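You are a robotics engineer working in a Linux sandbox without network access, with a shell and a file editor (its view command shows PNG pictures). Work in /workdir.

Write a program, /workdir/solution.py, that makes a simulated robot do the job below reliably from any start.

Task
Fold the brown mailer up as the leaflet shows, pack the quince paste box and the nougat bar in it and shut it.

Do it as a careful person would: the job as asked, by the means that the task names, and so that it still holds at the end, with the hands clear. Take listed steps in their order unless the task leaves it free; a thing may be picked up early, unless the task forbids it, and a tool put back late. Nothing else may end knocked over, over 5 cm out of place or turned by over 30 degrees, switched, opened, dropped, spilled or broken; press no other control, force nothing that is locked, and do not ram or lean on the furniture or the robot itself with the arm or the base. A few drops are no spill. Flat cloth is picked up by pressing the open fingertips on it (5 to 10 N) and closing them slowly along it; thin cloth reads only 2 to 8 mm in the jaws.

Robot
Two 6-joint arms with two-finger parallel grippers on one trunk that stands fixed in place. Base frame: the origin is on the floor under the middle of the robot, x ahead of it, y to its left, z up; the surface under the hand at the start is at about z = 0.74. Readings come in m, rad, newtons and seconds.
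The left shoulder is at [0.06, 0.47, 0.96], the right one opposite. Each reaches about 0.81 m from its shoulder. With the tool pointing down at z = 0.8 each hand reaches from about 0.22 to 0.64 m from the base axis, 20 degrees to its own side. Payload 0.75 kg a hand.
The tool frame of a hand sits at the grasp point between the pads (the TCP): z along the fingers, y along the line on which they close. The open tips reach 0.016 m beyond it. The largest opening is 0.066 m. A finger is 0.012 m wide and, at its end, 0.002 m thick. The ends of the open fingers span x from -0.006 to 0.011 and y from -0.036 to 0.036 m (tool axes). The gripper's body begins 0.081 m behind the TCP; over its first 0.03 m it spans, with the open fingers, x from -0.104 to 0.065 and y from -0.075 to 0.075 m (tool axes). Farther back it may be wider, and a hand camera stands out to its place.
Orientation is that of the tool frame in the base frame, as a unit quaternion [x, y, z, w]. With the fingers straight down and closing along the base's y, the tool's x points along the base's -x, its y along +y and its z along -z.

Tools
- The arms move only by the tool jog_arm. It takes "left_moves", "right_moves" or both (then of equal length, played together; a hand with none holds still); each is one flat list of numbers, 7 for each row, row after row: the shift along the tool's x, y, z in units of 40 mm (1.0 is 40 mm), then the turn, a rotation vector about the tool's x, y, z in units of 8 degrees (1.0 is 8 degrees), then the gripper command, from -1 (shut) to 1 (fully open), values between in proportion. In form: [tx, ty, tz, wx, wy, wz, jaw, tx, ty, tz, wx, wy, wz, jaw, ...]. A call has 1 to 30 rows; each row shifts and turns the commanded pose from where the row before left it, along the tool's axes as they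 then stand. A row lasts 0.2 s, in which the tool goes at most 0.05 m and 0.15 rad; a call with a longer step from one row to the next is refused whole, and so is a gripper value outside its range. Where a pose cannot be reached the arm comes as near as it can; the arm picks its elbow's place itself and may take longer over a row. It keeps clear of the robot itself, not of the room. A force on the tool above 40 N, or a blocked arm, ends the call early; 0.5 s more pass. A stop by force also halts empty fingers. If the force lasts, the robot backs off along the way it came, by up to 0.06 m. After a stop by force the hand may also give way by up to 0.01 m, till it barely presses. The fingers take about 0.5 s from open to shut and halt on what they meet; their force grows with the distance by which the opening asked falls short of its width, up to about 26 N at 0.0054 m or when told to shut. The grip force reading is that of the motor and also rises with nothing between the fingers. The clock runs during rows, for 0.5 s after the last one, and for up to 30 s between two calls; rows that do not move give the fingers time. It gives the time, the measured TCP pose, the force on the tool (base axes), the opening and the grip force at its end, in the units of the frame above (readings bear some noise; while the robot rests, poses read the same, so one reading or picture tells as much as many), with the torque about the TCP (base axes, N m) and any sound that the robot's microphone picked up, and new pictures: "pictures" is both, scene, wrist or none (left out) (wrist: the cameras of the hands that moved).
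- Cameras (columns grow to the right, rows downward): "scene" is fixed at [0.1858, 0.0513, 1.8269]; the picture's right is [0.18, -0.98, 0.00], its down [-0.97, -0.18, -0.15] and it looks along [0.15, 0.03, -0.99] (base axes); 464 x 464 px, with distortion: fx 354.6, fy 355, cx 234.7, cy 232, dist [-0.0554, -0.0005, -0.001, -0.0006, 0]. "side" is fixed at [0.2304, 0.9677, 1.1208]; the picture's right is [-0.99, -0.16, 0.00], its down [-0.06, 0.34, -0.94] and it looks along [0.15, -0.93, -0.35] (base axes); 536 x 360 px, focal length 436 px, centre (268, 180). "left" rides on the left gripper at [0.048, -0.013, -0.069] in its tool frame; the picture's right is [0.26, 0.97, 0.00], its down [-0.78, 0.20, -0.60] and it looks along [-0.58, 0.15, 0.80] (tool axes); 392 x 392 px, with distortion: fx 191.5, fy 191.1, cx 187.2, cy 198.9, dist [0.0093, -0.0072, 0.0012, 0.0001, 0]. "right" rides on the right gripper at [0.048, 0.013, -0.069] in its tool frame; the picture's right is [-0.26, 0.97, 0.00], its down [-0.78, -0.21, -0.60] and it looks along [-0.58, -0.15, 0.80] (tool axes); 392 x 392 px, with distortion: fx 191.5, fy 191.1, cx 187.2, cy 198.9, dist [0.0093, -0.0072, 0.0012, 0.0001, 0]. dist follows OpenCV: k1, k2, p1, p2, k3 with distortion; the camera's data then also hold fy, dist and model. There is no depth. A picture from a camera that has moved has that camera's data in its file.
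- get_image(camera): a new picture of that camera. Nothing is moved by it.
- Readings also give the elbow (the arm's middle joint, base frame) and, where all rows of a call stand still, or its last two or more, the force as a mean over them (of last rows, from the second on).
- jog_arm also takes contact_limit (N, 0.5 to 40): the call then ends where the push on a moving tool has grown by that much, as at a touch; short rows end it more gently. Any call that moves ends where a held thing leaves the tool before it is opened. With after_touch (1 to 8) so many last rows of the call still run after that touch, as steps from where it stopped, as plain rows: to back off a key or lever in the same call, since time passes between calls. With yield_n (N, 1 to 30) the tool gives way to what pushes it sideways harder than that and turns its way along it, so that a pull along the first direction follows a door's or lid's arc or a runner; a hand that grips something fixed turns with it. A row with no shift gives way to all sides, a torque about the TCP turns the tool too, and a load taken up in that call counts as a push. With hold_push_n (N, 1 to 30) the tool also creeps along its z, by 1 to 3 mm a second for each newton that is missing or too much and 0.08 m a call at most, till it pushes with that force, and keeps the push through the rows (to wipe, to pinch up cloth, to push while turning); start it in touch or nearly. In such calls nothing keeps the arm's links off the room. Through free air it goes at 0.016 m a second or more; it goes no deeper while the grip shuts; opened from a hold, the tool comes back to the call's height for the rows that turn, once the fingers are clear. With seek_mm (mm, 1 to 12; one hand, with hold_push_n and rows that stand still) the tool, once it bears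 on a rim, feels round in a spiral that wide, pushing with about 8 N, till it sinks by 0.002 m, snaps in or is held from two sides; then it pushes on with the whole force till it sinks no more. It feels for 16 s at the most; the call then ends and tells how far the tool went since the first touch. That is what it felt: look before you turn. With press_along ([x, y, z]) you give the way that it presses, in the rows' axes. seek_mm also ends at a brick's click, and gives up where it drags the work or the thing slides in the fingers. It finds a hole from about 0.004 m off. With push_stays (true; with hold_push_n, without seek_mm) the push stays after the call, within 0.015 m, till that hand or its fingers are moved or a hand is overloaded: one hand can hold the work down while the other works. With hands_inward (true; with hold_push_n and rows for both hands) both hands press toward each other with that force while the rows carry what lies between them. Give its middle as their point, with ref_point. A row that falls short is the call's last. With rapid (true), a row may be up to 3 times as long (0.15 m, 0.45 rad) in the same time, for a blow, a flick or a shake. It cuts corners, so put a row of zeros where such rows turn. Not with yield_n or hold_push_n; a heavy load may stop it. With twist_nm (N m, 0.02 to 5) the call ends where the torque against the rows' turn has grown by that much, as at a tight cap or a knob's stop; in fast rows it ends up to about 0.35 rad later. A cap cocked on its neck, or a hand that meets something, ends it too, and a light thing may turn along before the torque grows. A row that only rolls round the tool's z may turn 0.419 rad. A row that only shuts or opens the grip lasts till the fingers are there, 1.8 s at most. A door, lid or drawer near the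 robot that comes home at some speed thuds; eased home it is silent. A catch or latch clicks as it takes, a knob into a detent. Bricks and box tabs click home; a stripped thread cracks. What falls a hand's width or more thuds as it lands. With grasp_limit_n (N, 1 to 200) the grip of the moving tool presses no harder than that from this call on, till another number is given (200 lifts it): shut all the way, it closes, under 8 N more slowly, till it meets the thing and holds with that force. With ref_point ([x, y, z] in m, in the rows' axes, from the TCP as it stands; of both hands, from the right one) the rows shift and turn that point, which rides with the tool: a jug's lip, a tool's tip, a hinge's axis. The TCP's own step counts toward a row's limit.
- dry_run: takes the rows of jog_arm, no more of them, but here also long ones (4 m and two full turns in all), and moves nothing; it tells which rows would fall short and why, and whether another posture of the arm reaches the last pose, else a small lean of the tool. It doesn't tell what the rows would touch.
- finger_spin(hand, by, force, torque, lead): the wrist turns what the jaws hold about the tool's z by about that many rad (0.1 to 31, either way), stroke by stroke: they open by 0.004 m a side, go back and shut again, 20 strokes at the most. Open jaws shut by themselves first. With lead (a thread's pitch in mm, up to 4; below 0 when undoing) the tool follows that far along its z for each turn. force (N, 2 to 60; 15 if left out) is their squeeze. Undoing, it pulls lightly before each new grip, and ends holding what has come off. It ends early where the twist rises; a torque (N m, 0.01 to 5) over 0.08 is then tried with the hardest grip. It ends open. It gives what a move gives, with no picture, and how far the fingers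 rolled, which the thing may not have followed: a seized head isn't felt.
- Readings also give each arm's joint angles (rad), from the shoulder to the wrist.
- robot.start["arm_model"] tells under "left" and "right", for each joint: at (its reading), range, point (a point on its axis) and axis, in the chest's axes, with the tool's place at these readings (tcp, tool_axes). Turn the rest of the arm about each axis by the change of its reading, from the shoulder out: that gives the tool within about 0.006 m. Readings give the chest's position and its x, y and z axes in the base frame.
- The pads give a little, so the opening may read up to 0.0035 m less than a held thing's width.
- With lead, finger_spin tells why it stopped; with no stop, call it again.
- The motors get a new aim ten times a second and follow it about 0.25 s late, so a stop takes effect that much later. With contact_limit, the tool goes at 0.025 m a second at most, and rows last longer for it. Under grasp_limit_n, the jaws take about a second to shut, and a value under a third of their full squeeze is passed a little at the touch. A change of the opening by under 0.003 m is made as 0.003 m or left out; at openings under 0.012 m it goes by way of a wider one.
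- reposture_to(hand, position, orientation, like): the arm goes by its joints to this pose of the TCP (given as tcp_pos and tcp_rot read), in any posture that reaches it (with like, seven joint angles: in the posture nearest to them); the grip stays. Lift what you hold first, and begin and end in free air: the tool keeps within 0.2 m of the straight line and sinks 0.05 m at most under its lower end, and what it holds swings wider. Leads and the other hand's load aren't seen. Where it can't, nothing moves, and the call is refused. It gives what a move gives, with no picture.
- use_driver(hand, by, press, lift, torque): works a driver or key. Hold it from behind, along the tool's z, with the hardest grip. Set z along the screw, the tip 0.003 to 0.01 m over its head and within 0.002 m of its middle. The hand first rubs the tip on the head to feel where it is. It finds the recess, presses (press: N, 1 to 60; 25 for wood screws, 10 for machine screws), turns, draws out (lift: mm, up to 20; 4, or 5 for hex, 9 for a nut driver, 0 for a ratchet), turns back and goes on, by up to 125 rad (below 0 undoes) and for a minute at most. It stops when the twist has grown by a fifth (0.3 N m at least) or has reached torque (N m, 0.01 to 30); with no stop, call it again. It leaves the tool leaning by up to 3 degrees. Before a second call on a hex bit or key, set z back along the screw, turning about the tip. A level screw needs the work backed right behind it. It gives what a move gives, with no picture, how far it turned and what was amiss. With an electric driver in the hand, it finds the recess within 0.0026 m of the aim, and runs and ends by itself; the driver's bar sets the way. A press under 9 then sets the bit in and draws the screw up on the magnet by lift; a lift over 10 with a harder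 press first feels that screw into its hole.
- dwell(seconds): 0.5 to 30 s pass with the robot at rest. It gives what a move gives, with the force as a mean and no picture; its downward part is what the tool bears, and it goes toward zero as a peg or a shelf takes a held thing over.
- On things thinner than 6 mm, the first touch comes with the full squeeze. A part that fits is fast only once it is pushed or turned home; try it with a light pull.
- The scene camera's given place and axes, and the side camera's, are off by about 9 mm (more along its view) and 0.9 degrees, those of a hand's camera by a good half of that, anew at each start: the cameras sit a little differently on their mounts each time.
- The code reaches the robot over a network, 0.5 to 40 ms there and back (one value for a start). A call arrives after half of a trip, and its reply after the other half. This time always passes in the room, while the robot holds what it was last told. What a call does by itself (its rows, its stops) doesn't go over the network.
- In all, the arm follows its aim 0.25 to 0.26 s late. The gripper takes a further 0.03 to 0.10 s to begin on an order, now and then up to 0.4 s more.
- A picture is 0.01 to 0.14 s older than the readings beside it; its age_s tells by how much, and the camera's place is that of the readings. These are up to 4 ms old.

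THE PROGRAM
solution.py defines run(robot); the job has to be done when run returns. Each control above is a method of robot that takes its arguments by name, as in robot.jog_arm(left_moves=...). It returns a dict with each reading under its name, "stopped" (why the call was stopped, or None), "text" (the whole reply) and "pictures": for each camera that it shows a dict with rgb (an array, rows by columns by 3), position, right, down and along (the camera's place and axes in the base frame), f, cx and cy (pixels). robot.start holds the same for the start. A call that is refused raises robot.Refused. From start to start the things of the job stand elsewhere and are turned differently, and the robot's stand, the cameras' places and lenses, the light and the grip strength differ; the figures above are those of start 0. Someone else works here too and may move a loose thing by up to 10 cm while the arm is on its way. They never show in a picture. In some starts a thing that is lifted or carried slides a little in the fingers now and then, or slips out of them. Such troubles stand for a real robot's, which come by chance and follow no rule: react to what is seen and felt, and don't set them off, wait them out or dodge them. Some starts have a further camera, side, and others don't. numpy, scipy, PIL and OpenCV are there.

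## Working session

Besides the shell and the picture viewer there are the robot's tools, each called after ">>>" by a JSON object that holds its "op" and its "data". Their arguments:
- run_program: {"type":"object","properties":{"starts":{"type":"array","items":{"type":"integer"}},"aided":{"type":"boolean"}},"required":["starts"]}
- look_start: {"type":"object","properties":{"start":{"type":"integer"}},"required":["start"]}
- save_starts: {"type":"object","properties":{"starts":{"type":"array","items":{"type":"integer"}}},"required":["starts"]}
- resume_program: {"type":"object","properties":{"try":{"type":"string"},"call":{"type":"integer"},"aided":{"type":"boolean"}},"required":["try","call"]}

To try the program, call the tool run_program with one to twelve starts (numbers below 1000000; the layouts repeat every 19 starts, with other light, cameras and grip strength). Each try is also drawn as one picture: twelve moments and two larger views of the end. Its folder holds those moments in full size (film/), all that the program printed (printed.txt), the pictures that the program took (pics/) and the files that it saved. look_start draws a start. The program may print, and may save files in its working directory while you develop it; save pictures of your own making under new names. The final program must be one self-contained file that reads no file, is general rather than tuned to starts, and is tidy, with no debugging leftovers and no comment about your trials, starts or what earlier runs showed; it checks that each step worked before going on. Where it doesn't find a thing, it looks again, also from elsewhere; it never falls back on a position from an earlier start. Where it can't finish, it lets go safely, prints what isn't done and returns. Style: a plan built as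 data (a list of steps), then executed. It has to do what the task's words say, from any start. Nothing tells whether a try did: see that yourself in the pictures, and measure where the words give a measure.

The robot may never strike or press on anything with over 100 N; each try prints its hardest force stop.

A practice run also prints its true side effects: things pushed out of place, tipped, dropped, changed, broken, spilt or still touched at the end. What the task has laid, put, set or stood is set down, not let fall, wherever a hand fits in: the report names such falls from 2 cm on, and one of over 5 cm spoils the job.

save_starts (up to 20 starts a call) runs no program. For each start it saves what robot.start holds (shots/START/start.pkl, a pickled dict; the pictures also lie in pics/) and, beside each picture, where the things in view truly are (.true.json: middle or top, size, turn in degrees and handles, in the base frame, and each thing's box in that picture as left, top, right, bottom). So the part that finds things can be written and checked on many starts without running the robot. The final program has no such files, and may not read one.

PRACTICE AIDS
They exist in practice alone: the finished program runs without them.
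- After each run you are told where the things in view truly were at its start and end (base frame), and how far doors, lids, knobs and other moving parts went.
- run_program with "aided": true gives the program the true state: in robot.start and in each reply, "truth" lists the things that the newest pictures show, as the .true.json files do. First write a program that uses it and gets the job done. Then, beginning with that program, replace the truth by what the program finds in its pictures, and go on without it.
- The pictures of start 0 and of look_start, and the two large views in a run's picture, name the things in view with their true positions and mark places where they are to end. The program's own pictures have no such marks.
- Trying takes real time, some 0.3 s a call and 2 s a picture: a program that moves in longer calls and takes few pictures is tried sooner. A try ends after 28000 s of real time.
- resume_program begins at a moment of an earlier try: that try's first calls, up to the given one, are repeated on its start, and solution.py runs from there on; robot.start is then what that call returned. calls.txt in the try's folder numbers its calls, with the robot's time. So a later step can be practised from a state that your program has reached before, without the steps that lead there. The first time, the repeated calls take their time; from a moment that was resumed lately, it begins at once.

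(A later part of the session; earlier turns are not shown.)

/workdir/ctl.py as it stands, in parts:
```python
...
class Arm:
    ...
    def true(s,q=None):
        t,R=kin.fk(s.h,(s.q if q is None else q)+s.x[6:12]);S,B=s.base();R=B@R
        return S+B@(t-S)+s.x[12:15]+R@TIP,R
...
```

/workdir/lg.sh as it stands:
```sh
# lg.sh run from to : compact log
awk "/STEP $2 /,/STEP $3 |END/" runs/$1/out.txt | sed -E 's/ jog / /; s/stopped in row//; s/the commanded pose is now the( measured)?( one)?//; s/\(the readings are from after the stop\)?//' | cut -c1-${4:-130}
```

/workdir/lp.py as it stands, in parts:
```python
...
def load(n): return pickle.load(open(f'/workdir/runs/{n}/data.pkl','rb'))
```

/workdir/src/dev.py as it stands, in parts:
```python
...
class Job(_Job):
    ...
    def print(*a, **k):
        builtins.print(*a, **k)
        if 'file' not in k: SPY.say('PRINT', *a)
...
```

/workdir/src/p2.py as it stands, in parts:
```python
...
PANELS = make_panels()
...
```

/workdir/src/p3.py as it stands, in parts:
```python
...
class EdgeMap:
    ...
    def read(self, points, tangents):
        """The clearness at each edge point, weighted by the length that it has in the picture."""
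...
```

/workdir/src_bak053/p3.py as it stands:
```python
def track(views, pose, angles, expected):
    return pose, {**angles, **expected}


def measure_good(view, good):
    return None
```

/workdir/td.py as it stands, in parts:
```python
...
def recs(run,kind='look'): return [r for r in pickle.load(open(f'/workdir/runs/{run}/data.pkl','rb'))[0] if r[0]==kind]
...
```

View /workdir/v/a.png

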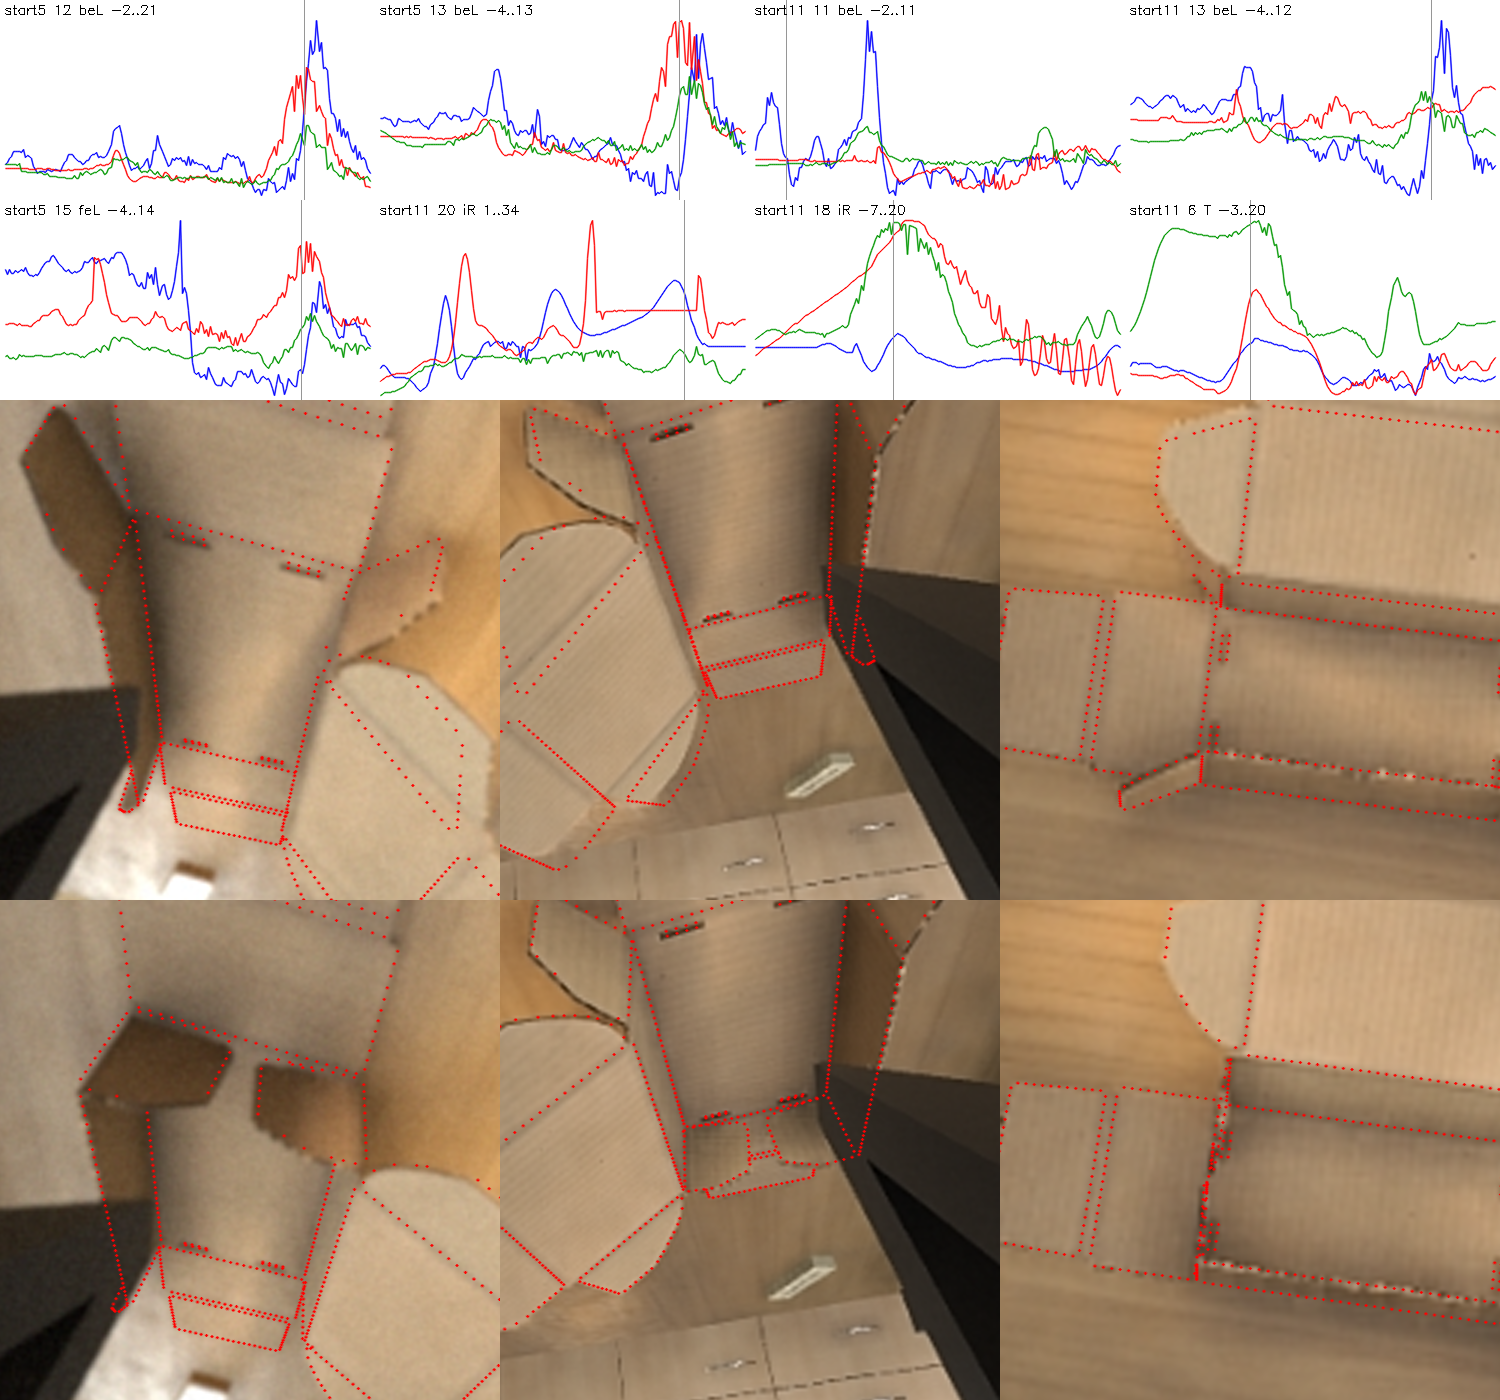

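```bash
cd /workdir; sh lg.sh 056_start11 5 7 170 | grep -E "B=|TRUE" | cut -c1-10,60-170 | tail -12; python - <<'EOF'
exec(open('td.py').read())
r=recs('056_start11')[11]; print([ (p['age_s'] if 'age_s' in p else None) for p,_ in r[2]], [k for k in r[2][0][0]])
for k,v in PANELS.items():
    if k in (('front ear',1),('back ear',1)): print(k,v.outline,v.free)
EOF
grep -n -i "ear" geo.py | head; python - <<'EOF'
import json,glob
f=glob.glob('/workdir/shots/7/pics/*scene*.true.json')[0]
d=json.load(open(f)); d=d if isinstance(d,list) else d.get('things',d)
print(len(d))
for t in d:
    if 'left' in t['name'] or t['name'].endswith(('wall','mailer','lid','flap')): print(t['name'][13:],t.get('size'),t.get('centre'))
EOF
```

```text
  222 429s76
  225 435s] | B=137 L=-82 beL=-2
  226 437s] | B=143 L=-74 beL=-12
  227 438s] | B=148 L=-72 beL=-23
  228 451s
  229 454s | B=97 L=-51 beL=-45
TRUE [388.feR=-28 beR=-45
  237 466s
TRUE [374. feR=-28 beR=-44
  250 488s
  260 521s
TRUE [374.eR=-28 beR=-44
[0.023, 0.03, 0.046] ['position', 'right', 'down', 'along', 'f', 'cx', 'cy', 'fy', 'dist', 'model', 'age_s', 'rgb']
('front ear', 1) [(-59, 90), (-59.2, 136.2), (-63, 140.3), (-100.8, 140.3), (-114.5, 115.2), (-116.3, 90)] [4, 3, 2, 1, 0]
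('back ear', 1) [(59, 90), (116.3, 90), (114.5, 115.2), (100.8, 140.3), (63, 140.3), (59.2, 136.2)] range(1, 6)
7:EAR=[(59,90),(116,90),(114.5,115),(101,140.3),(63,140.3),(59,136)]
16:    P['fear'+n]=('front',(0,90*s),(s,0),m(EAR,-1));P['bear'+n]=('back',(0,90*s),(s,0),m(EAR))
16
 [0.186, 0.113, 0.003] [0.348, 0.02, 0.741]
left inner wall None [0.348, 0.214, 0.741]
left wall top None [0.348, 0.18, 0.741]
left back ear None [0.435, 0.135, 0.741]
left outer wall None [0.348, 0.145, 0.741]
left lid wing None [0.523, 0.125, 0.741]
left front ear None [0.261, 0.135, 0.741]
back wall None [0.436, 0.02, 0.741]
right outer wall None [0.348, -0.105, 0.741]
lid None [0.522, 0.02, 0.741]
front wall None [0.26, 0.02, 0.741]
```

```bash
cd /workdir; sh lg.sh 056_start11 5 7 170 | awk '$1>=228 && $1<=251 || /TRUE/' | cut -c1-130 | head -20
```

```text
TRUE [382.  19.   0.] F=91 B=40 feL=-28 wL=10 feR=-28
  228 451s dwe dP[-4, 1, 0] | B=163 L=-86 beL=-79
  229 454s L[100,66,112] e[0.2,-0.2,0.6] F7 w2 dP[6, -3, 2] | B=97 L=-51 beL=-45
  230 456s L[99,179,112] e[-0.4,-0.5,-0.0] F8 w43 dP[6, -3, 2] | wL=9
  231 461s L[49,215,214] e[-0.6,-0.2,-0.9] F7 w66 R[51,-215,214] e[0.6,0.2,-1.2] F6 w66 dP[6, -3, 2] | beR=-45
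  232 462s rep L[49,215,214] e[-0.7,-0.2,-0.9] F6 w66 dP[6, -3, 2] | 
  233 462s rep R[51,-215,214] e[1.3,0.1,-0.6] F5 w66 dP[6, -3, 2] | 
TRUE [388.  16.   2.] F=91 B=97 L=-51 feL=-28 beL=-45 wL=9 feR=-28 beR=-45
  237 466s L[-6,0,149] e[-0.8,-0.4,-0.8] F11 w66 | B=91
  238 468s L[-6,-1,12] e[-1.2,-0.8,-0.4] F3 w66 | 
  239 469s L[-7,0,3] e[-1.5,0.2,0.7] F22 w65 | 
  240 471s L[-22,2,3] e[-4.7,2.3,0.8] F10 w66 dP[-14, 1, -1] | 
  241 473s L[-5,1,153] e[0.8,0.9,1.0] F3 w66 dP[-2, 2, 0] | 
  242 477s L[50,214,214] e[-0.1,-1.1,-1.2] F6 w66 R[50,-215,216] e[-0.5,0.0,0.6] F6 w66 dP[-2, 2, 0] | 
  243 478s rep L[51,215,214] e[0.6,0.3,-1.1] F7 w66 dP[-2, 2, 0] | 
  244 478s rep R[49,-215,216] e[-0.7,-0.2,0.7] F6 w66 dP[-2, 2, 0] | 
TRUE [374.  17.   1.] F=90 B=89 L=-51 feL=-28 beL=-44 wL=10 feR=-28 beR=-44
  248 485s R[8,-69,159] e[7.8,-24.2,9.5] F9 w66 | 
  249 487s R[0,-46,149] e[-0.2,-0.6,-0.7] F9 w66 | 
  250 488s R[-1,-44,12] e[-0.9,1.4,-0.3] F2 w66 | F=88 B=86
```

```bash
cd /workdir && wc -l src/*.py && cat mk.sh && cat src/p2.py
```

```text
  104 src/dev.py
  274 src/p1.py
  273 src/p2.py
  171 src/p3.py
  616 src/p4.py
  240 src/p5.py
 1678 total
# mk.sh "OPT dict args"  -> dev build;  mk.sh final -> clean build
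if [ "$1" = final ]; then cat src/p[1-5].py > solution.py; else
(cat src/p[1-5].py src/dev.py; echo "OPT = dict(track=1, goods=1, truth=0, anchor=1); OPT.update($1)") > solution.py; fi
python -m py_compile solution.py
# ---------------------------------------------------------------------------------------------
# The mailer

CARD = 3.0

# A panel hangs on its parent by a crease through `pivot` along `axis`. Its outline runs
# anticlockwise in the flat blank; `free` lists the sides of the outline that are cut edges.
Panel = namedtuple('Panel', 'parent pivot axis outline free')


def box_outline(x0, x1, y0, y1):
    return [(x0, y0), (x1, y0), (x1, y1), (x0, y1)]


def make_panels():
    ear = [(59, 90), (116.3, 90), (114.5, 115.2), (100.8, 140.3), (63, 140.3), (59.2, 136.2)]
    wing = [(122, 82), (220.8, 82), (202.5, 134.4), (167, 134.4), (152.2, 124.7), (137.3, 112.7),
            (128.5, 102.6), (123.3, 92)]
    tuck = [(229, -76.2), (266, -76), (276.5, -72), (281.5, -66.3), (284, -59), (284, 59), (281.5, 66.3),
            (276.5, 72), (266, 76), (229, 76.2)]
    panels = {
        'floor': Panel(None, None, None, box_outline(-56.5, 56.5, -93.1, 93.1), []),
        'front': Panel('floor', -56.5 * X, Y, box_outline(-117.8, -56.5, -90, 90), [3]),
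        'back': Panel('floor', 56.5 * X, -Y, box_outline(56.5, 119.8, -90, 90), []),
        'lid': Panel('back', 119.8 * X, -Y, box_outline(119.8, 229, -82, 82), []),
        'tuck': Panel('lid', 229 * X, -Y, tuck, range(9))}
    for side in (1, -1):
        for name, parent, y, outline, flip, free in (
                ('front ear', 'front', 90, ear, -1, range(1, 6)),
                ('back ear', 'back', 90, ear, 1, range(1, 6)),
                ('wing', 'lid', 82, wing, 1, range(1, 8)),
                ('outer', 'floor', 93.1, box_outline(-57.3, 57.3, 93.1, 156.1), 1, [1, 3]),
                ('top', ('outer', side), 156.1, box_outline(-54, 54, 156.1, 163), 1, []),
                ('inner', ('top', side), 163, [(-53.3, 163), (53.3, 163), (50.5, 221.6), (-50.5, 221.6)], 1,
                 [1, 2, 3])):
            outline = [(flip * a, side * b) for a, b in outline]
            if flip * side < 0:
                outline, free = outline[:1] + outline[:0:-1], [len(outline) - 1 - i for i in free]
            panels[name, side] = Panel(parent, side * y * Y, side * X, outline, free)
    return panels


PANELS = make_panels()
SLOTS = [box_outline(x0, x0 + 23, y0, y0 + 4.2)[::-1] for x0 in (-41, 18) for y0 in (83.1, -87.3)]


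def panel_frame(name, angles):
    """Origin and axes that take a panel from the flat blank to its place at these crease angles."""
    panel = PANELS[name]
    if panel.parent is None:
        return np.zeros(3), np.eye(3)
    origin, axes = panel_frame(panel.parent, angles)
    fold, pivot = turn(panel.axis, angles.get(name, 0)), panel.pivot + Z * CARD / 2
    return origin + axes @ (pivot - fold @ pivot), axes @ fold


def on_panel(name, angles, point, axes=np.eye(3)):
    origin, frame = panel_frame(name, angles)
    return origin + frame @ point, frame @ axes


def floor_frame(pose):
    """Origin and axes of the mailer's frame for a pose (x, y, yaw)."""
    return vec(pose[0], pose[1], TABLE), turn(Z, pose[2])


def side_samples(outline, sides, spacing):
    """Points along some sides of a flat outline, with the outward normal at each."""
    points, normals = [np.zeros((0, 3))], [np.zeros((0, 3))]
    for i in sides:
        start, end = vec(*outline[i], 0), vec(*outline[(i + 1) % len(outline)], 0)
        length = np.linalg.norm(end - start)
        if length > 5:
            count, along = max(1, int((length - 2) / spacing)), (end - start) / length
            points.append(start + np.outer(1 + (np.arange(count) + 0.5) / count * (length - 2), along))
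            normals.append(np.tile(np.cross(along, Z), (count, 1)))
    return np.vstack(points), np.vstack(normals)


def blank_edges():
    """Points on the cut edges of the flat blank's upper face, with their outward normals."""
    parts = [side_samples(panel.outline, panel.free, 4) for panel in PANELS.values()]
    parts += [side_samples(slot, range(4), 4) for slot in SLOTS]
    points, normals = map(np.vstack, zip(*parts))
    notch = (points[:, 0] < -117) & (abs(points[:, 1]) < 12)
    tabs = (abs(points[:, 1]) > 221) & (abs(abs(points[:, 0]) - 29.5) < 12)
    return points[~(notch | tabs)] + Z * CARD, normals[~(notch | tabs)]


BLANK_POINTS, BLANK_NORMALS = blank_edges()


# ---------------------------------------------------------------------------------------------
# Pictures

def camera_pose(picture):
    left, _, right = np.linalg.svd(np.c_[picture['right'], picture['down'], picture['along']])
    return 1000 * np.array(picture['position'], float), left @ right


def nudged(pose, change):
    return pose[0] + change[:3], cv2.Rodrigues(np.array(change[3:], float))[0] @ pose[1]


class View:
    """A picture with its camera's lens and pose."""

    def __init__(self, picture, pose=None):
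        self.pose = pose or camera_pose(picture)
        self.focal = vec(picture['f'], picture.get('fy', picture['f']))
        self.centre = vec(picture['cx'], picture['cy'])
        self.distortion = vec(*picture.get('dist', [0] * 5))
        self.rgb = np.asarray(picture['rgb'], np.float32)
        # Card and wood differ most in blue. Both are warm in colour, unlike the robot.
        self.shade = cv2.GaussianBlur(np.log(self.rgb @ np.float32([0.1, 0.3, 0.6]) + 8), (0, 0), 0.6)
        red, _, blue = cv2.split(cv2.GaussianBlur(self.rgb, (0, 0), 1.0))
        warm = ((red - blue) / (red + 10) > 0.14) & (red > 25)
        self.warm = cv2.erode(warm.astype(np.float32), np.ones((3, 3), np.uint8))

    def project(self, points, pose=None):
        origin, axes = pose or self.pose
        local = (points - origin) @ axes
        x, y = np.moveaxis(local[..., :2] / np.maximum(local[..., 2:], 0.1), -1, 0)
        k1, k2, p1, p2, k3 = self.distortion
        r = np.minimum(x * x + y * y, 3.0)
        scale = 1 + r * (k1 + r * (k2 + r * k3))
        return self.centre + self.focal * np.stack([x * scale + 2 * p1 * x * y + p2 * (r + 2 * x * x),
                                                    y * scale + 2 * p2 * x * y + p1 * (r + 2 * y * y)], -1)

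    def inside(self, pixels):
        return ((pixels > 3) & (pixels < np.array(self.shade.shape[::-1]) - 4)).all(-1)

    def plan(self, image, corner, size, grain, height):
        """The image as a map of a level plane: rows along x and columns along y from a corner."""
        points = np.stack([*np.mgrid[:size[0], :size[1]] * grain, np.full(size, height)], -1) + [*corner, TABLE]
        return cv2.remap(image, self.project(points).astype(np.float32), None, cv2.INTER_LINEAR)

    def steps(self, points, tangents, normals, reach, pose=None):
        """Across each edge point, how much brighter the inner side is at offsets up to reach.
        Returns the pixels, their outward normals, the offsets and the steps."""
        pixels = self.project(points, pose)
        along = self.project(points + tangents, pose) - pixels
        along /= np.linalg.norm(along, axis=1)[:, None] + 1e-9
        across = along[:, ::-1] * [-1, 1]
        across *= np.sign(((self.project(points + normals, pose) - pixels) * across).sum(1))[:, None]
        offsets = np.arange(-reach - 1, reach + 1.01, 0.5)
        line = pixels[:, None] + across[:, None] * offsets[:, None]
        profile = np.mean([pick(self.shade, line + k * along[:, None]) for k in (-1, 0, 1)], 0)
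        return pixels, across, offsets[1:-1], profile[:, :-2] - profile[:, 2:]


def pick(image, pixels):
    return map_coordinates(image, [pixels[..., 1], pixels[..., 0]], order=1, mode='nearest')


def strongest(offsets, steps):
    """Offset and height of the clearest step near the middle of each row."""
    rows = np.arange(len(steps))
    merit = (np.minimum(steps, 0.12) + 0.05 * steps) * np.exp(-0.5 * (offsets / offsets[-2]) ** 2)
    best = 1 + merit[:, 1:-1].argmax(1)
    for _ in range(2):
        best = best + (steps[rows, best + 1] > steps[rows, best]) - (steps[rows, best - 1] > steps[rows, best])
        best = np.clip(best, 1, len(offsets) - 2)
    before, peak, after = (steps[rows, best + k] for k in (-1, 0, 1))
    part = np.clip(0.5 * (before - after) / np.minimum(before - 2 * peak + after, -1e-6), -1, 1)
    return offsets[best] + 0.5 * part, peak


def match_blank(view, guess, reach, scales):
    """Slide the flat blank's outline over a map of the table. Returns its best pose and scale."""
    grain, low, size = 2.0, vec(-170, -290), np.array([260, 290])
    corner, whole = guess[:2] + low - reach, tuple(size + 2 * int(reach / grain))
    shade = cv2.GaussianBlur(view.plan(view.shade, corner, whole, grain, CARD), (0, 0), 1.2)
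    usable = cv2.erode(view.plan(view.warm, corner, whole, grain, CARD), np.ones((5, 5), np.uint8)) > 0.9
    fall = (-np.clip(np.dstack(np.gradient(shade)), -0.025, 0.025) * usable[..., None]).astype(np.float32)
    best = -1, None, None
    for yaw in guess[2] + np.arange(-12, 12.1, 1.5):
        for scale in scales:
            template = np.zeros((*size, 2), np.float32)
            cells = np.round(((BLANK_POINTS @ turn(Z, yaw).T)[:, :2] * scale - low) / grain).astype(int)
            template[tuple(np.clip(cells, 0, size - 1).T)] = (BLANK_NORMALS @ turn(Z, yaw).T)[:, :2]
            _, score, _, cell = cv2.minMaxLoc(cv2.matchTemplate(fall, template, cv2.TM_CCORR))
            if score > best[0]:
                best = score, vec(*(guess[:2] - reach + grain * np.array(cell[::-1])), yaw), scale
    return best[1:]


def seek_blank(view, pose, scales):
    """Roughly where the camera must have been for the flat blank to lie at `pose`."""
    origin, axes = floor_frame(pose)
    seen, scale = match_blank(view, pose, 70, scales)
    pixels = view.project((BLANK_POINTS * [scale, scale, 1]) @ turn(Z, seen[2]).T + floor_frame(seen)[0])
    keep = view.inside(pixels)
    if keep.sum() < 60:
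        return view.pose
    points = BLANK_POINTS[keep] @ axes.T + origin
    return nudged(view.pose, least_squares(
        lambda change: np.ravel(view.project(points, nudged(view.pose, change)) - pixels[keep]),
        np.zeros(6), x_scale='jac').x)


Sighting = namedtuple('Sighting', 'camera weight')


def sight_blank(view, pose, camera, reaches):
    """Exactly where the camera must have been for the flat blank to lie at `pose`, and how well
    each direction of that is known; None if the blank is not seen clearly."""
    origin, axes = floor_frame(pose)
    points, normals = BLANK_POINTS @ axes.T + origin, BLANK_NORMALS @ axes.T
    for reach in reaches:
        pixels, across, offsets, steps = view.steps(points, np.cross(normals, Z), normals, reach, camera)
        offset, height = strongest(offsets, steps)
        pixels = pixels + across * offset[:, None]
        warmth = pick(view.warm, pixels - 2.5 * across) + pick(view.warm, pixels + 5 * across)
        clear = view.inside(pixels) & (warmth > 1.9)
        keep = clear & (height > 0.02)
        if keep.sum() < 40:
            return None

        def misfit(change):
            miss = view.project(points[keep], nudged(camera, change)) - pixels[keep]
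            return np.r_[(miss * across[keep]).sum(1), change[:3] * 0.03, change[3:] * 5]

        result = least_squares(misfit, np.zeros(6), loss='cauchy', f_scale=reach / 4, x_scale='jac')
        camera = nudged(camera, result.x)
    if (abs(result.fun[:-6]) < 0.8).sum() < 0.6 * clear.sum():
        return None
    slopes = result.jac[:-6]
    return Sighting(camera, np.linalg.cholesky(slopes.T @ slopes * 20 / len(slopes) + 1e-9 * np.eye(6)).T)


def fit_errors(arms, sightings, guess):
    """The arms' errors and the blank's pose that best explain the sightings (arm, joints, sighting),
    which were made with the blank assumed at `guess`."""
    origin, axes = floor_frame(guess)

    def unpack(values):
        errors = {arm: values[18 * i:18 * i + 18] * Arm.ERROR_SPREAD for i, arm in enumerate(arms)}
        return errors, guess + values[-3:] * [20, 20, 2]

    def misfit(values):
        errors, pose = unpack(values)
        new_origin, new_axes = floor_frame(pose)
        back, misses = axes @ new_axes.T, [0.5 * values]
        for arm, joints, (camera, weight) in sightings:
            place, frame = arm.camera(joints, errors[arm])
            twist = cv2.Rodrigues(back @ frame @ camera[1].T)[0].ravel()
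            miss = weight @ np.r_[origin + back @ (place - new_origin) - camera[0], twist]
            misses.append(miss / (1 + miss @ miss / 100) ** 0.25)
        return np.concatenate(misses)

    result = least_squares(misfit, np.zeros(18 * len(arms) + 3), max_nfev=25)
    return (*unpack(result.x), np.linalg.norm(result.fun[len(result.x):].reshape(-1, 6), axis=1))


def measure_arms(arms, shots, pose):
    """The arms' errors and the blank's pose from pictures (arm, joints, view) of the flat blank.
    Each fit helps to find the blank in the pictures where it was missed before."""
    cameras = [seek_blank(view, pose, np.arange(0.85, 1.16, 0.05)) for _, _, view in shots]
    for reaches in ((10, 7, 5, 4, 3, 2, 2), (7, 5, 4, 3, 2, 2), (4, 3, 2, 2)):
        sightings = [(arm, joints, sight_blank(view, pose, camera, reaches))
                     for (arm, joints, view), camera in zip(shots, cameras)]
        sightings = [each for each in sightings if each[2]]
        if len(sightings) < 4:
            raise Trouble('the hands do not see the blank')
        errors, pose, misses = fit_errors(arms, sightings, pose)
        cameras = [arm.camera(joints, errors[arm]) for arm, joints, _ in shots]
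    agreed = [arm for (arm, _, _), miss in zip(sightings, misses) if miss < 6]
    if min(agreed.count(arm) for arm in arms) < 8:
        raise Trouble('the cameras do not agree on where the blank lies')
    return errors, pose
```

```bash
cd /workdir && cat src/p3.py && cat td.py && cat t5.py
```

```text
# ---------------------------------------------------------------------------------------------
# Following the mailer while it is folded

NAMES = list(PANELS)
PARENTS = np.array([NAMES.index(PANELS[name].parent or name) for name in NAMES])
EXTENTS = np.array([[np.min(panel.outline, 0) + 0.5, np.max(panel.outline, 0) - 0.5] for panel in PANELS.values()])
DIRECTIONS = 12


def model_edges():
    """Points on the cut edges and creases, each with its outward normal, its panel, and whether it
    lies on a crease. The first side of every outline, or else the last, runs along the panel's crease."""
    parts = [(*side_samples(slot, range(4), 5), 0, False) for slot in SLOTS]
    for index, panel in enumerate(PANELS.values()):
        parts.append((*side_samples(panel.outline, panel.free, 5), index, False))
        if panel.parent:
            points, normals = side_samples(panel.outline, range(len(panel.outline)), 5)
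            on_crease = np.linalg.norm(np.cross(points - panel.pivot, panel.axis), axis=1) < 0.1
            parts.append((points[on_crease], normals[on_crease], index, True))
    points, normals, panels, creases = zip(*parts)
    counts = list(map(len, points))
    return np.vstack(points) + Z * CARD / 2, np.vstack(normals), np.repeat(panels, counts), np.repeat(creases, counts)


EDGE_POINTS, EDGE_NORMALS, EDGE_PANELS, EDGE_CREASES = model_edges()


def carried_by(name):
    """The panels that move when this one's crease is bent."""
    return [NAMES.index(name)] + [index for child in NAMES if PANELS[child].parent == name
                                  for index in carried_by(child)]


class EdgeMap:
    """How clearly a view shows an edge or a thin line at each pixel, for each direction. The card
    may be lighter or darker than what lies behind it. Where there is nothing, the mean is zero."""

    def __init__(self, view):
        self.view = view
        red, _, blue = cv2.split(np.log(view.rgb + 8))
        channels = (cv2.GaussianBlur(np.log(view.rgb.mean(2) + 8), (0, 0), 0.3), P['chroma'] * cv2.GaussianBlur(blue - red, (0, 0), 0.7))
        robot = (view.warm < 0.5) & (view.rgb.max(2) < 90)
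        robot = cv2.morphologyEx(robot.astype(np.uint8), cv2.MORPH_OPEN, np.ones((5, 5), np.uint8))
        usable = (cv2.dilate(robot, np.ones((5, 5), np.uint8)) == 0) & (cv2.dilate(view.warm, np.ones((9, 9))) > 0)
        usable[:3] = usable[-3:] = usable[:, :3] = usable[:, -3:] = False
        rows, columns = np.mgrid[-7:8, -7:8]
        maps = []
        for angle in np.arange(DIRECTIONS) * np.pi / DIRECTIONS:
            along = columns * np.cos(angle) + rows * np.sin(angle)
            across = (rows * np.cos(angle) - columns * np.sin(angle)) / P['across']
            bell = np.exp(-0.5 * (across ** 2 + (along / P['along']) ** 2))
            bell /= bell.sum()
            kernels = across * bell, P['even'] * (across ** 2 - (across ** 2 * bell).sum()) * bell
            energy = np.sqrt(sum(cv2.filter2D(channel, -1, kernel) ** 2 for channel in channels for kernel in kernels))
            around = cv2.GaussianBlur(energy, (0, 0), P['around'])
            maps.append(usable * (energy - around) / (around + P['floor']))
        self.maps = np.array(maps)

    def read(self, points, tangents):
        """The clearness at each edge point, weighted by the length that it has in the picture."""
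        pixels = self.view.project(points)
        along = self.view.project(points + tangents) - pixels
        direction = np.round(np.arctan2(along[..., 1], along[..., 0]) * DIRECTIONS / np.pi) % DIRECTIONS
        clearness = map_coordinates(self.maps, [direction, pixels[..., 1], pixels[..., 0]], order=1)
        return clearness * np.minimum(np.linalg.norm(along, axis=-1), P['cap']) ** P['pow']


def edges_seen(maps, pose, angles, panels=None):
    """For each map, the points and tangents of the mailer's edges that its camera can see."""
    origin, floor = floor_frame(pose)
    origins, axes = map(np.array, zip(*(panel_frame(name, angles) for name in NAMES)))
    origins, axes = origin + origins @ floor.T, floor @ axes
    keep = np.isin(EDGE_PANELS, panels or range(len(NAMES)))
    own, crease = EDGE_PANELS[keep], EDGE_CREASES[keep]
    sense = np.copysign(1, [angles.get(name, 0) for name in NAMES])[own, None]
    middles = origins[own] + np.einsum('nij,nj->ni', axes[own], EDGE_POINTS[keep])
    outward, face = np.einsum('nij,nj->ni', axes[own], EDGE_NORMALS[keep]), axes[own, :, 2]
    faces = sense * face, sense * axes[PARENTS[own], :, 2]
    inward = sum(faces) / np.linalg.norm(sum(faces), axis=1)[:, None]
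    for each in maps:
        camera = each.view.pose[0]
        sight = camera - middles
        facing_us = [(sight * normal).sum(1) > 0 for normal in (face, outward, *faces)]
        on_cut = face * np.where(facing_us[0], 1, -1)[:, None] * np.where(facing_us[1], P['cutshift'], 1)[:, None]
        on_fold = 1.2 * inward * np.where(facing_us[2] & facing_us[3], 1, -1)[:, None]
        points = middles + CARD / 2 * np.where(crease[:, None], on_fold, on_cut)
        local = points @ axes - (np.einsum('ni,nij->nj', origins, axes) + Z * CARD / 2)[:, None]
        eye = (np.einsum('ni,nij->nj', camera - origins, axes) - Z * CARD / 2)[:, None]
        part = local[..., 2:] / (local[..., 2:] - eye[..., 2:])
        hits = (local + part * (eye - local))[..., :2]
        hidden = ((part > 0) & (part < 1) & (hits > EXTENTS[:, :1]) & (hits < EXTENTS[:, 1:])).all(2).any(0)
        yield each, points[~hidden], np.cross(outward, face)[~hidden]


def agreement(maps, pose, angles, panels=None):
    return sum(each.read(points, tangents).sum() for each, points, tangents in edges_seen(maps, pose, angles, panels))


def best_shift(maps, pose, angles, step, count, thinning=1):
    """The best pose on a grid of so many steps to either side, in x, y and yaw."""
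    seen, (origin, _) = list(edges_seen(maps, pose, angles)), floor_frame(pose)
    grid = np.arange(-count, count + 1) * step
    shifts = np.stack(np.meshgrid(grid, grid, 0), -1).reshape(-1, 1, 3)
    yaws = grid[abs(grid) <= 100] * 0.4
    scores = np.array([sum(each.read(origin + shifts + (points[::thinning] - origin) @ turn(Z, yaw).T,
                                     tangents[::thinning] @ turn(Z, yaw).T).sum(1) for each, points, tangents in seen)
                       for yaw in yaws])
    yaw, shift = np.unravel_index(scores.argmax(), scores.shape)
    return pose + shifts[shift, 0] + yaws[yaw] * Z


P = dict(chroma=1.5, across=0.9, along=3.0, even=0.7, around=3.5, floor=0.006, cap=0.8, pow=1, cutshift=0, price=1.5, sigma=5)


# The angles that each kind of crease can rest at, and the step in which they are searched.
RANGES = {'front': (0, 110, 2), 'back': (0, 110, 1), 'lid': (-75, 94, 1), 'tuck': (-20, 100, 2),
          'front ear': (-60, 110, 2), 'back ear': (-60, 110, 2), 'wing': (-20, 110, 2),
          'outer': (0, 92, 1.5), 'top': (-2, 96, 2), 'inner': (-2, 120, 2)}


def follower(name):
    """The crease that continues this one's chain, if any."""
    return next((child for child in NAMES if PANELS[child].parent == name
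                 and (PANELS[child].axis == PANELS[name].axis).all()), None)


def surprise(angles, anchors):
    """The price of angles that are far from all those that could be expected."""
    return P['price'] * sum(np.log1p((min(abs(angles[name] - each[name]) for each in anchors) / P['sigma']) ** 2) for name in angles)


def best_bend(maps, pose, angles, anchors, name, reach, fineness=1):
    """Bend one crease to where it fits best: once as it is, once with the next one bending back."""
    low, high, step = RANGES[name if isinstance(name, str) else name[0]]
    panels, step = carried_by(name), step / fineness
    for other in (None, follower(name))[:1 + bool(follower(name))]:
        changes = np.arange(-int(reach / step), int(reach / step) + 1) * step
        trials = [{**angles, name: angles[name] + change, **({other: angles[other] - change} if other else {})}
                  for change in changes if low <= angles[name] + change <= high or not change]
        angles = max(trials, key=lambda trial: agreement(maps, pose, trial, panels) - surprise(trial, anchors))
    return angles


def track(views, pose, angles, expected, fixed=()):
    """The mailer's pose and crease angles. The search starts from the last known state and from
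    the expected one; the creases in `fixed` are known."""
    maps, anchors = [EdgeMap(view) for view in views], (angles, {**angles, **expected})
    loose = [name for name in angles if name not in fixed]

    def merit(state):
        return agreement(maps, *state) - surprise(state[1], anchors)

    def polish(pose, angles, reach, fineness):
        for name in loose:
            angles = best_bend(maps, pose, angles, anchors, name, reach(name), fineness)
        return best_shift(maps, pose, angles, 1 / fineness, 3), angles

    states = []
    for start in anchors[:1 + bool(expected)]:
        place = best_shift(maps, best_shift(maps, pose, start, 2.5, 8, 3), start, 1, 2)
        states.append(polish(place, start, lambda name: 170 if name in expected else 0, 1))
    state = polish(*max(states, key=merit), lambda name: 16, 1)
    for _ in range(2):
        state = polish(*state, lambda name: 2, 2)
    return state


def measure_good(view, good):
    return None


"""tracker data"""
import pickle,glob,sys,time
exec(''.join(open(f'/workdir/src/p{i}.py').read() for i in range(1,6)))
np.set_printoptions(precision=1,suppress=True,linewidth=200)
def short(k): return k[0].upper() if isinstance(k, str) else ''.join(w[0] for w in k[0].split()) + 'LR'[k[1] < 0]
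def show(A): return ' '.join(f'{short(k)}={v:.0f}' for k, v in A.items() if abs(v) > 1.5)
def recs(run,kind='look'): return [r for r in pickle.load(open(f'/workdir/runs/{run}/data.pkl','rb'))[0] if r[0]==kind]
def views_of(r): return [View(p,pose) for p,pose in r[2]]
def up(v,s): return cv2.resize(np.clip(v.rgb,0,255).astype(np.uint8)[...,::-1],None,fx=s,fy=s,interpolation=cv2.INTER_CUBIC)
def crop(v,pose,im,s,size):
    c=(v.project(vec(pose[0]+30,pose[1],790))+.5)*s;x,y=np.clip(c-size/2,0,np.array(im.shape[1::-1])-size).astype(int);return im[y:y+size,x:x+size]
def overlay(r,pose,A,S=(1.6,1.6,3.4),size=520,bg=None):
    M=[EdgeMap(v) for v in views_of(r)];out=[]
    for (m,p,t),s in zip(edges_seen(M,pose,A),S):
        im=up(m.view,s) if not bg else cv2.cvtColor(cv2.resize(np.clip(m.maps.max(0)*110,0,255).astype(np.uint8),None,fx=s,fy=s),cv2.COLOR_GRAY2BGR)
        for q in (m.view.project(p)+.5)*s-.5: cv2.circle(im,tuple(np.round(q*8).astype(int).tolist()),7,(0,0,255),-1,cv2.LINE_AA,3)
        out.append(crop(m.view,pose,im,s,size))
    return np.hstack(out)
def plot(xs,curves,mark,title,W=375,H=200):
    im=np.full((H,W,3),255,np.uint8);lo,hi=min(map(min,curves)),max(map(max,curves));X_=lambda x:(x-xs[0])/(xs[-1]-xs[0])*(W-10)+5
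    for c,col in zip(curves,((255,0,0),(0,0,255),(0,150,0),(0,0,0))): cv2.polylines(im,[np.c_[X_(xs),H-5-(np.array(c)-lo)/(hi-lo+1e-9)*(H-25)].astype(np.int32)],False,col,1,cv2.LINE_AA)
    cv2.line(im,(int(X_(mark)),0),(int(X_(mark)),H),(150,150,150));cv2.putText(im,f'{title} {lo:.0f}..{hi:.0f}',(4,14),0,.45,(0,0,0));return im
"""t5.py runs [P overrides] : tracker against truth"""
exec(open('td.py').read()); cv2.setNumThreads(1)
import multiprocessing as mp
if len(sys.argv)>2: P.update(eval(f'dict({sys.argv[2]})'))
def one(a):
    run,i,r=a; _,step,raw,pose,A,exp,true,est=r; t=time.process_time()
    fixed=[(n,s) for s in(1,-1) if A['outer',s]>85 and A['top',s]>85 for n in('outer','top','inner','front ear','back ear')]
    p,B=track(views_of(r),pose,A,exp,fixed)[:2]
    return run,i,step[0],p-true[0],{k:(B[k],true[1][k]) for k in B},time.process_time()-t
jobs=[(run,i,r) for run in sys.argv[1].split(',') for i,r in enumerate(recs(run)) if r[6]]
res=mp.Pool(2).map(one,jobs,1); E={}
for run,i,st,dp,d,t in res:
    bad=[f'{short(k)}={a:.0f}/{b:.0f}' for k,(a,b) in d.items() if abs(a-b)>(3.5 if short(k)[0] not in 'ti' else 6)]
    if bad or abs(dp[:2]).max()>1.9 or abs(dp[2])>1.2: print(run,i,f's{st}',dp,*bad)
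    for k,(a,b) in d.items():
        if abs(b)>3: E.setdefault(short(k).rstrip('LR') or 'L',[]).append(a-b)
D=np.array([r[3] for r in res]);print(len(res),'pose mean',D.mean(0),'sd',D.std(0),'t',np.mean([r[5] for r in res]).round(1),max(r[5] for r in res).__round__(1))
print(*[f'{k} {np.median(v):.1f}±{1.48*np.median(abs(np.array(v)-np.median(v))):.1f}' for k,v in E.items()],sep='  ')
```

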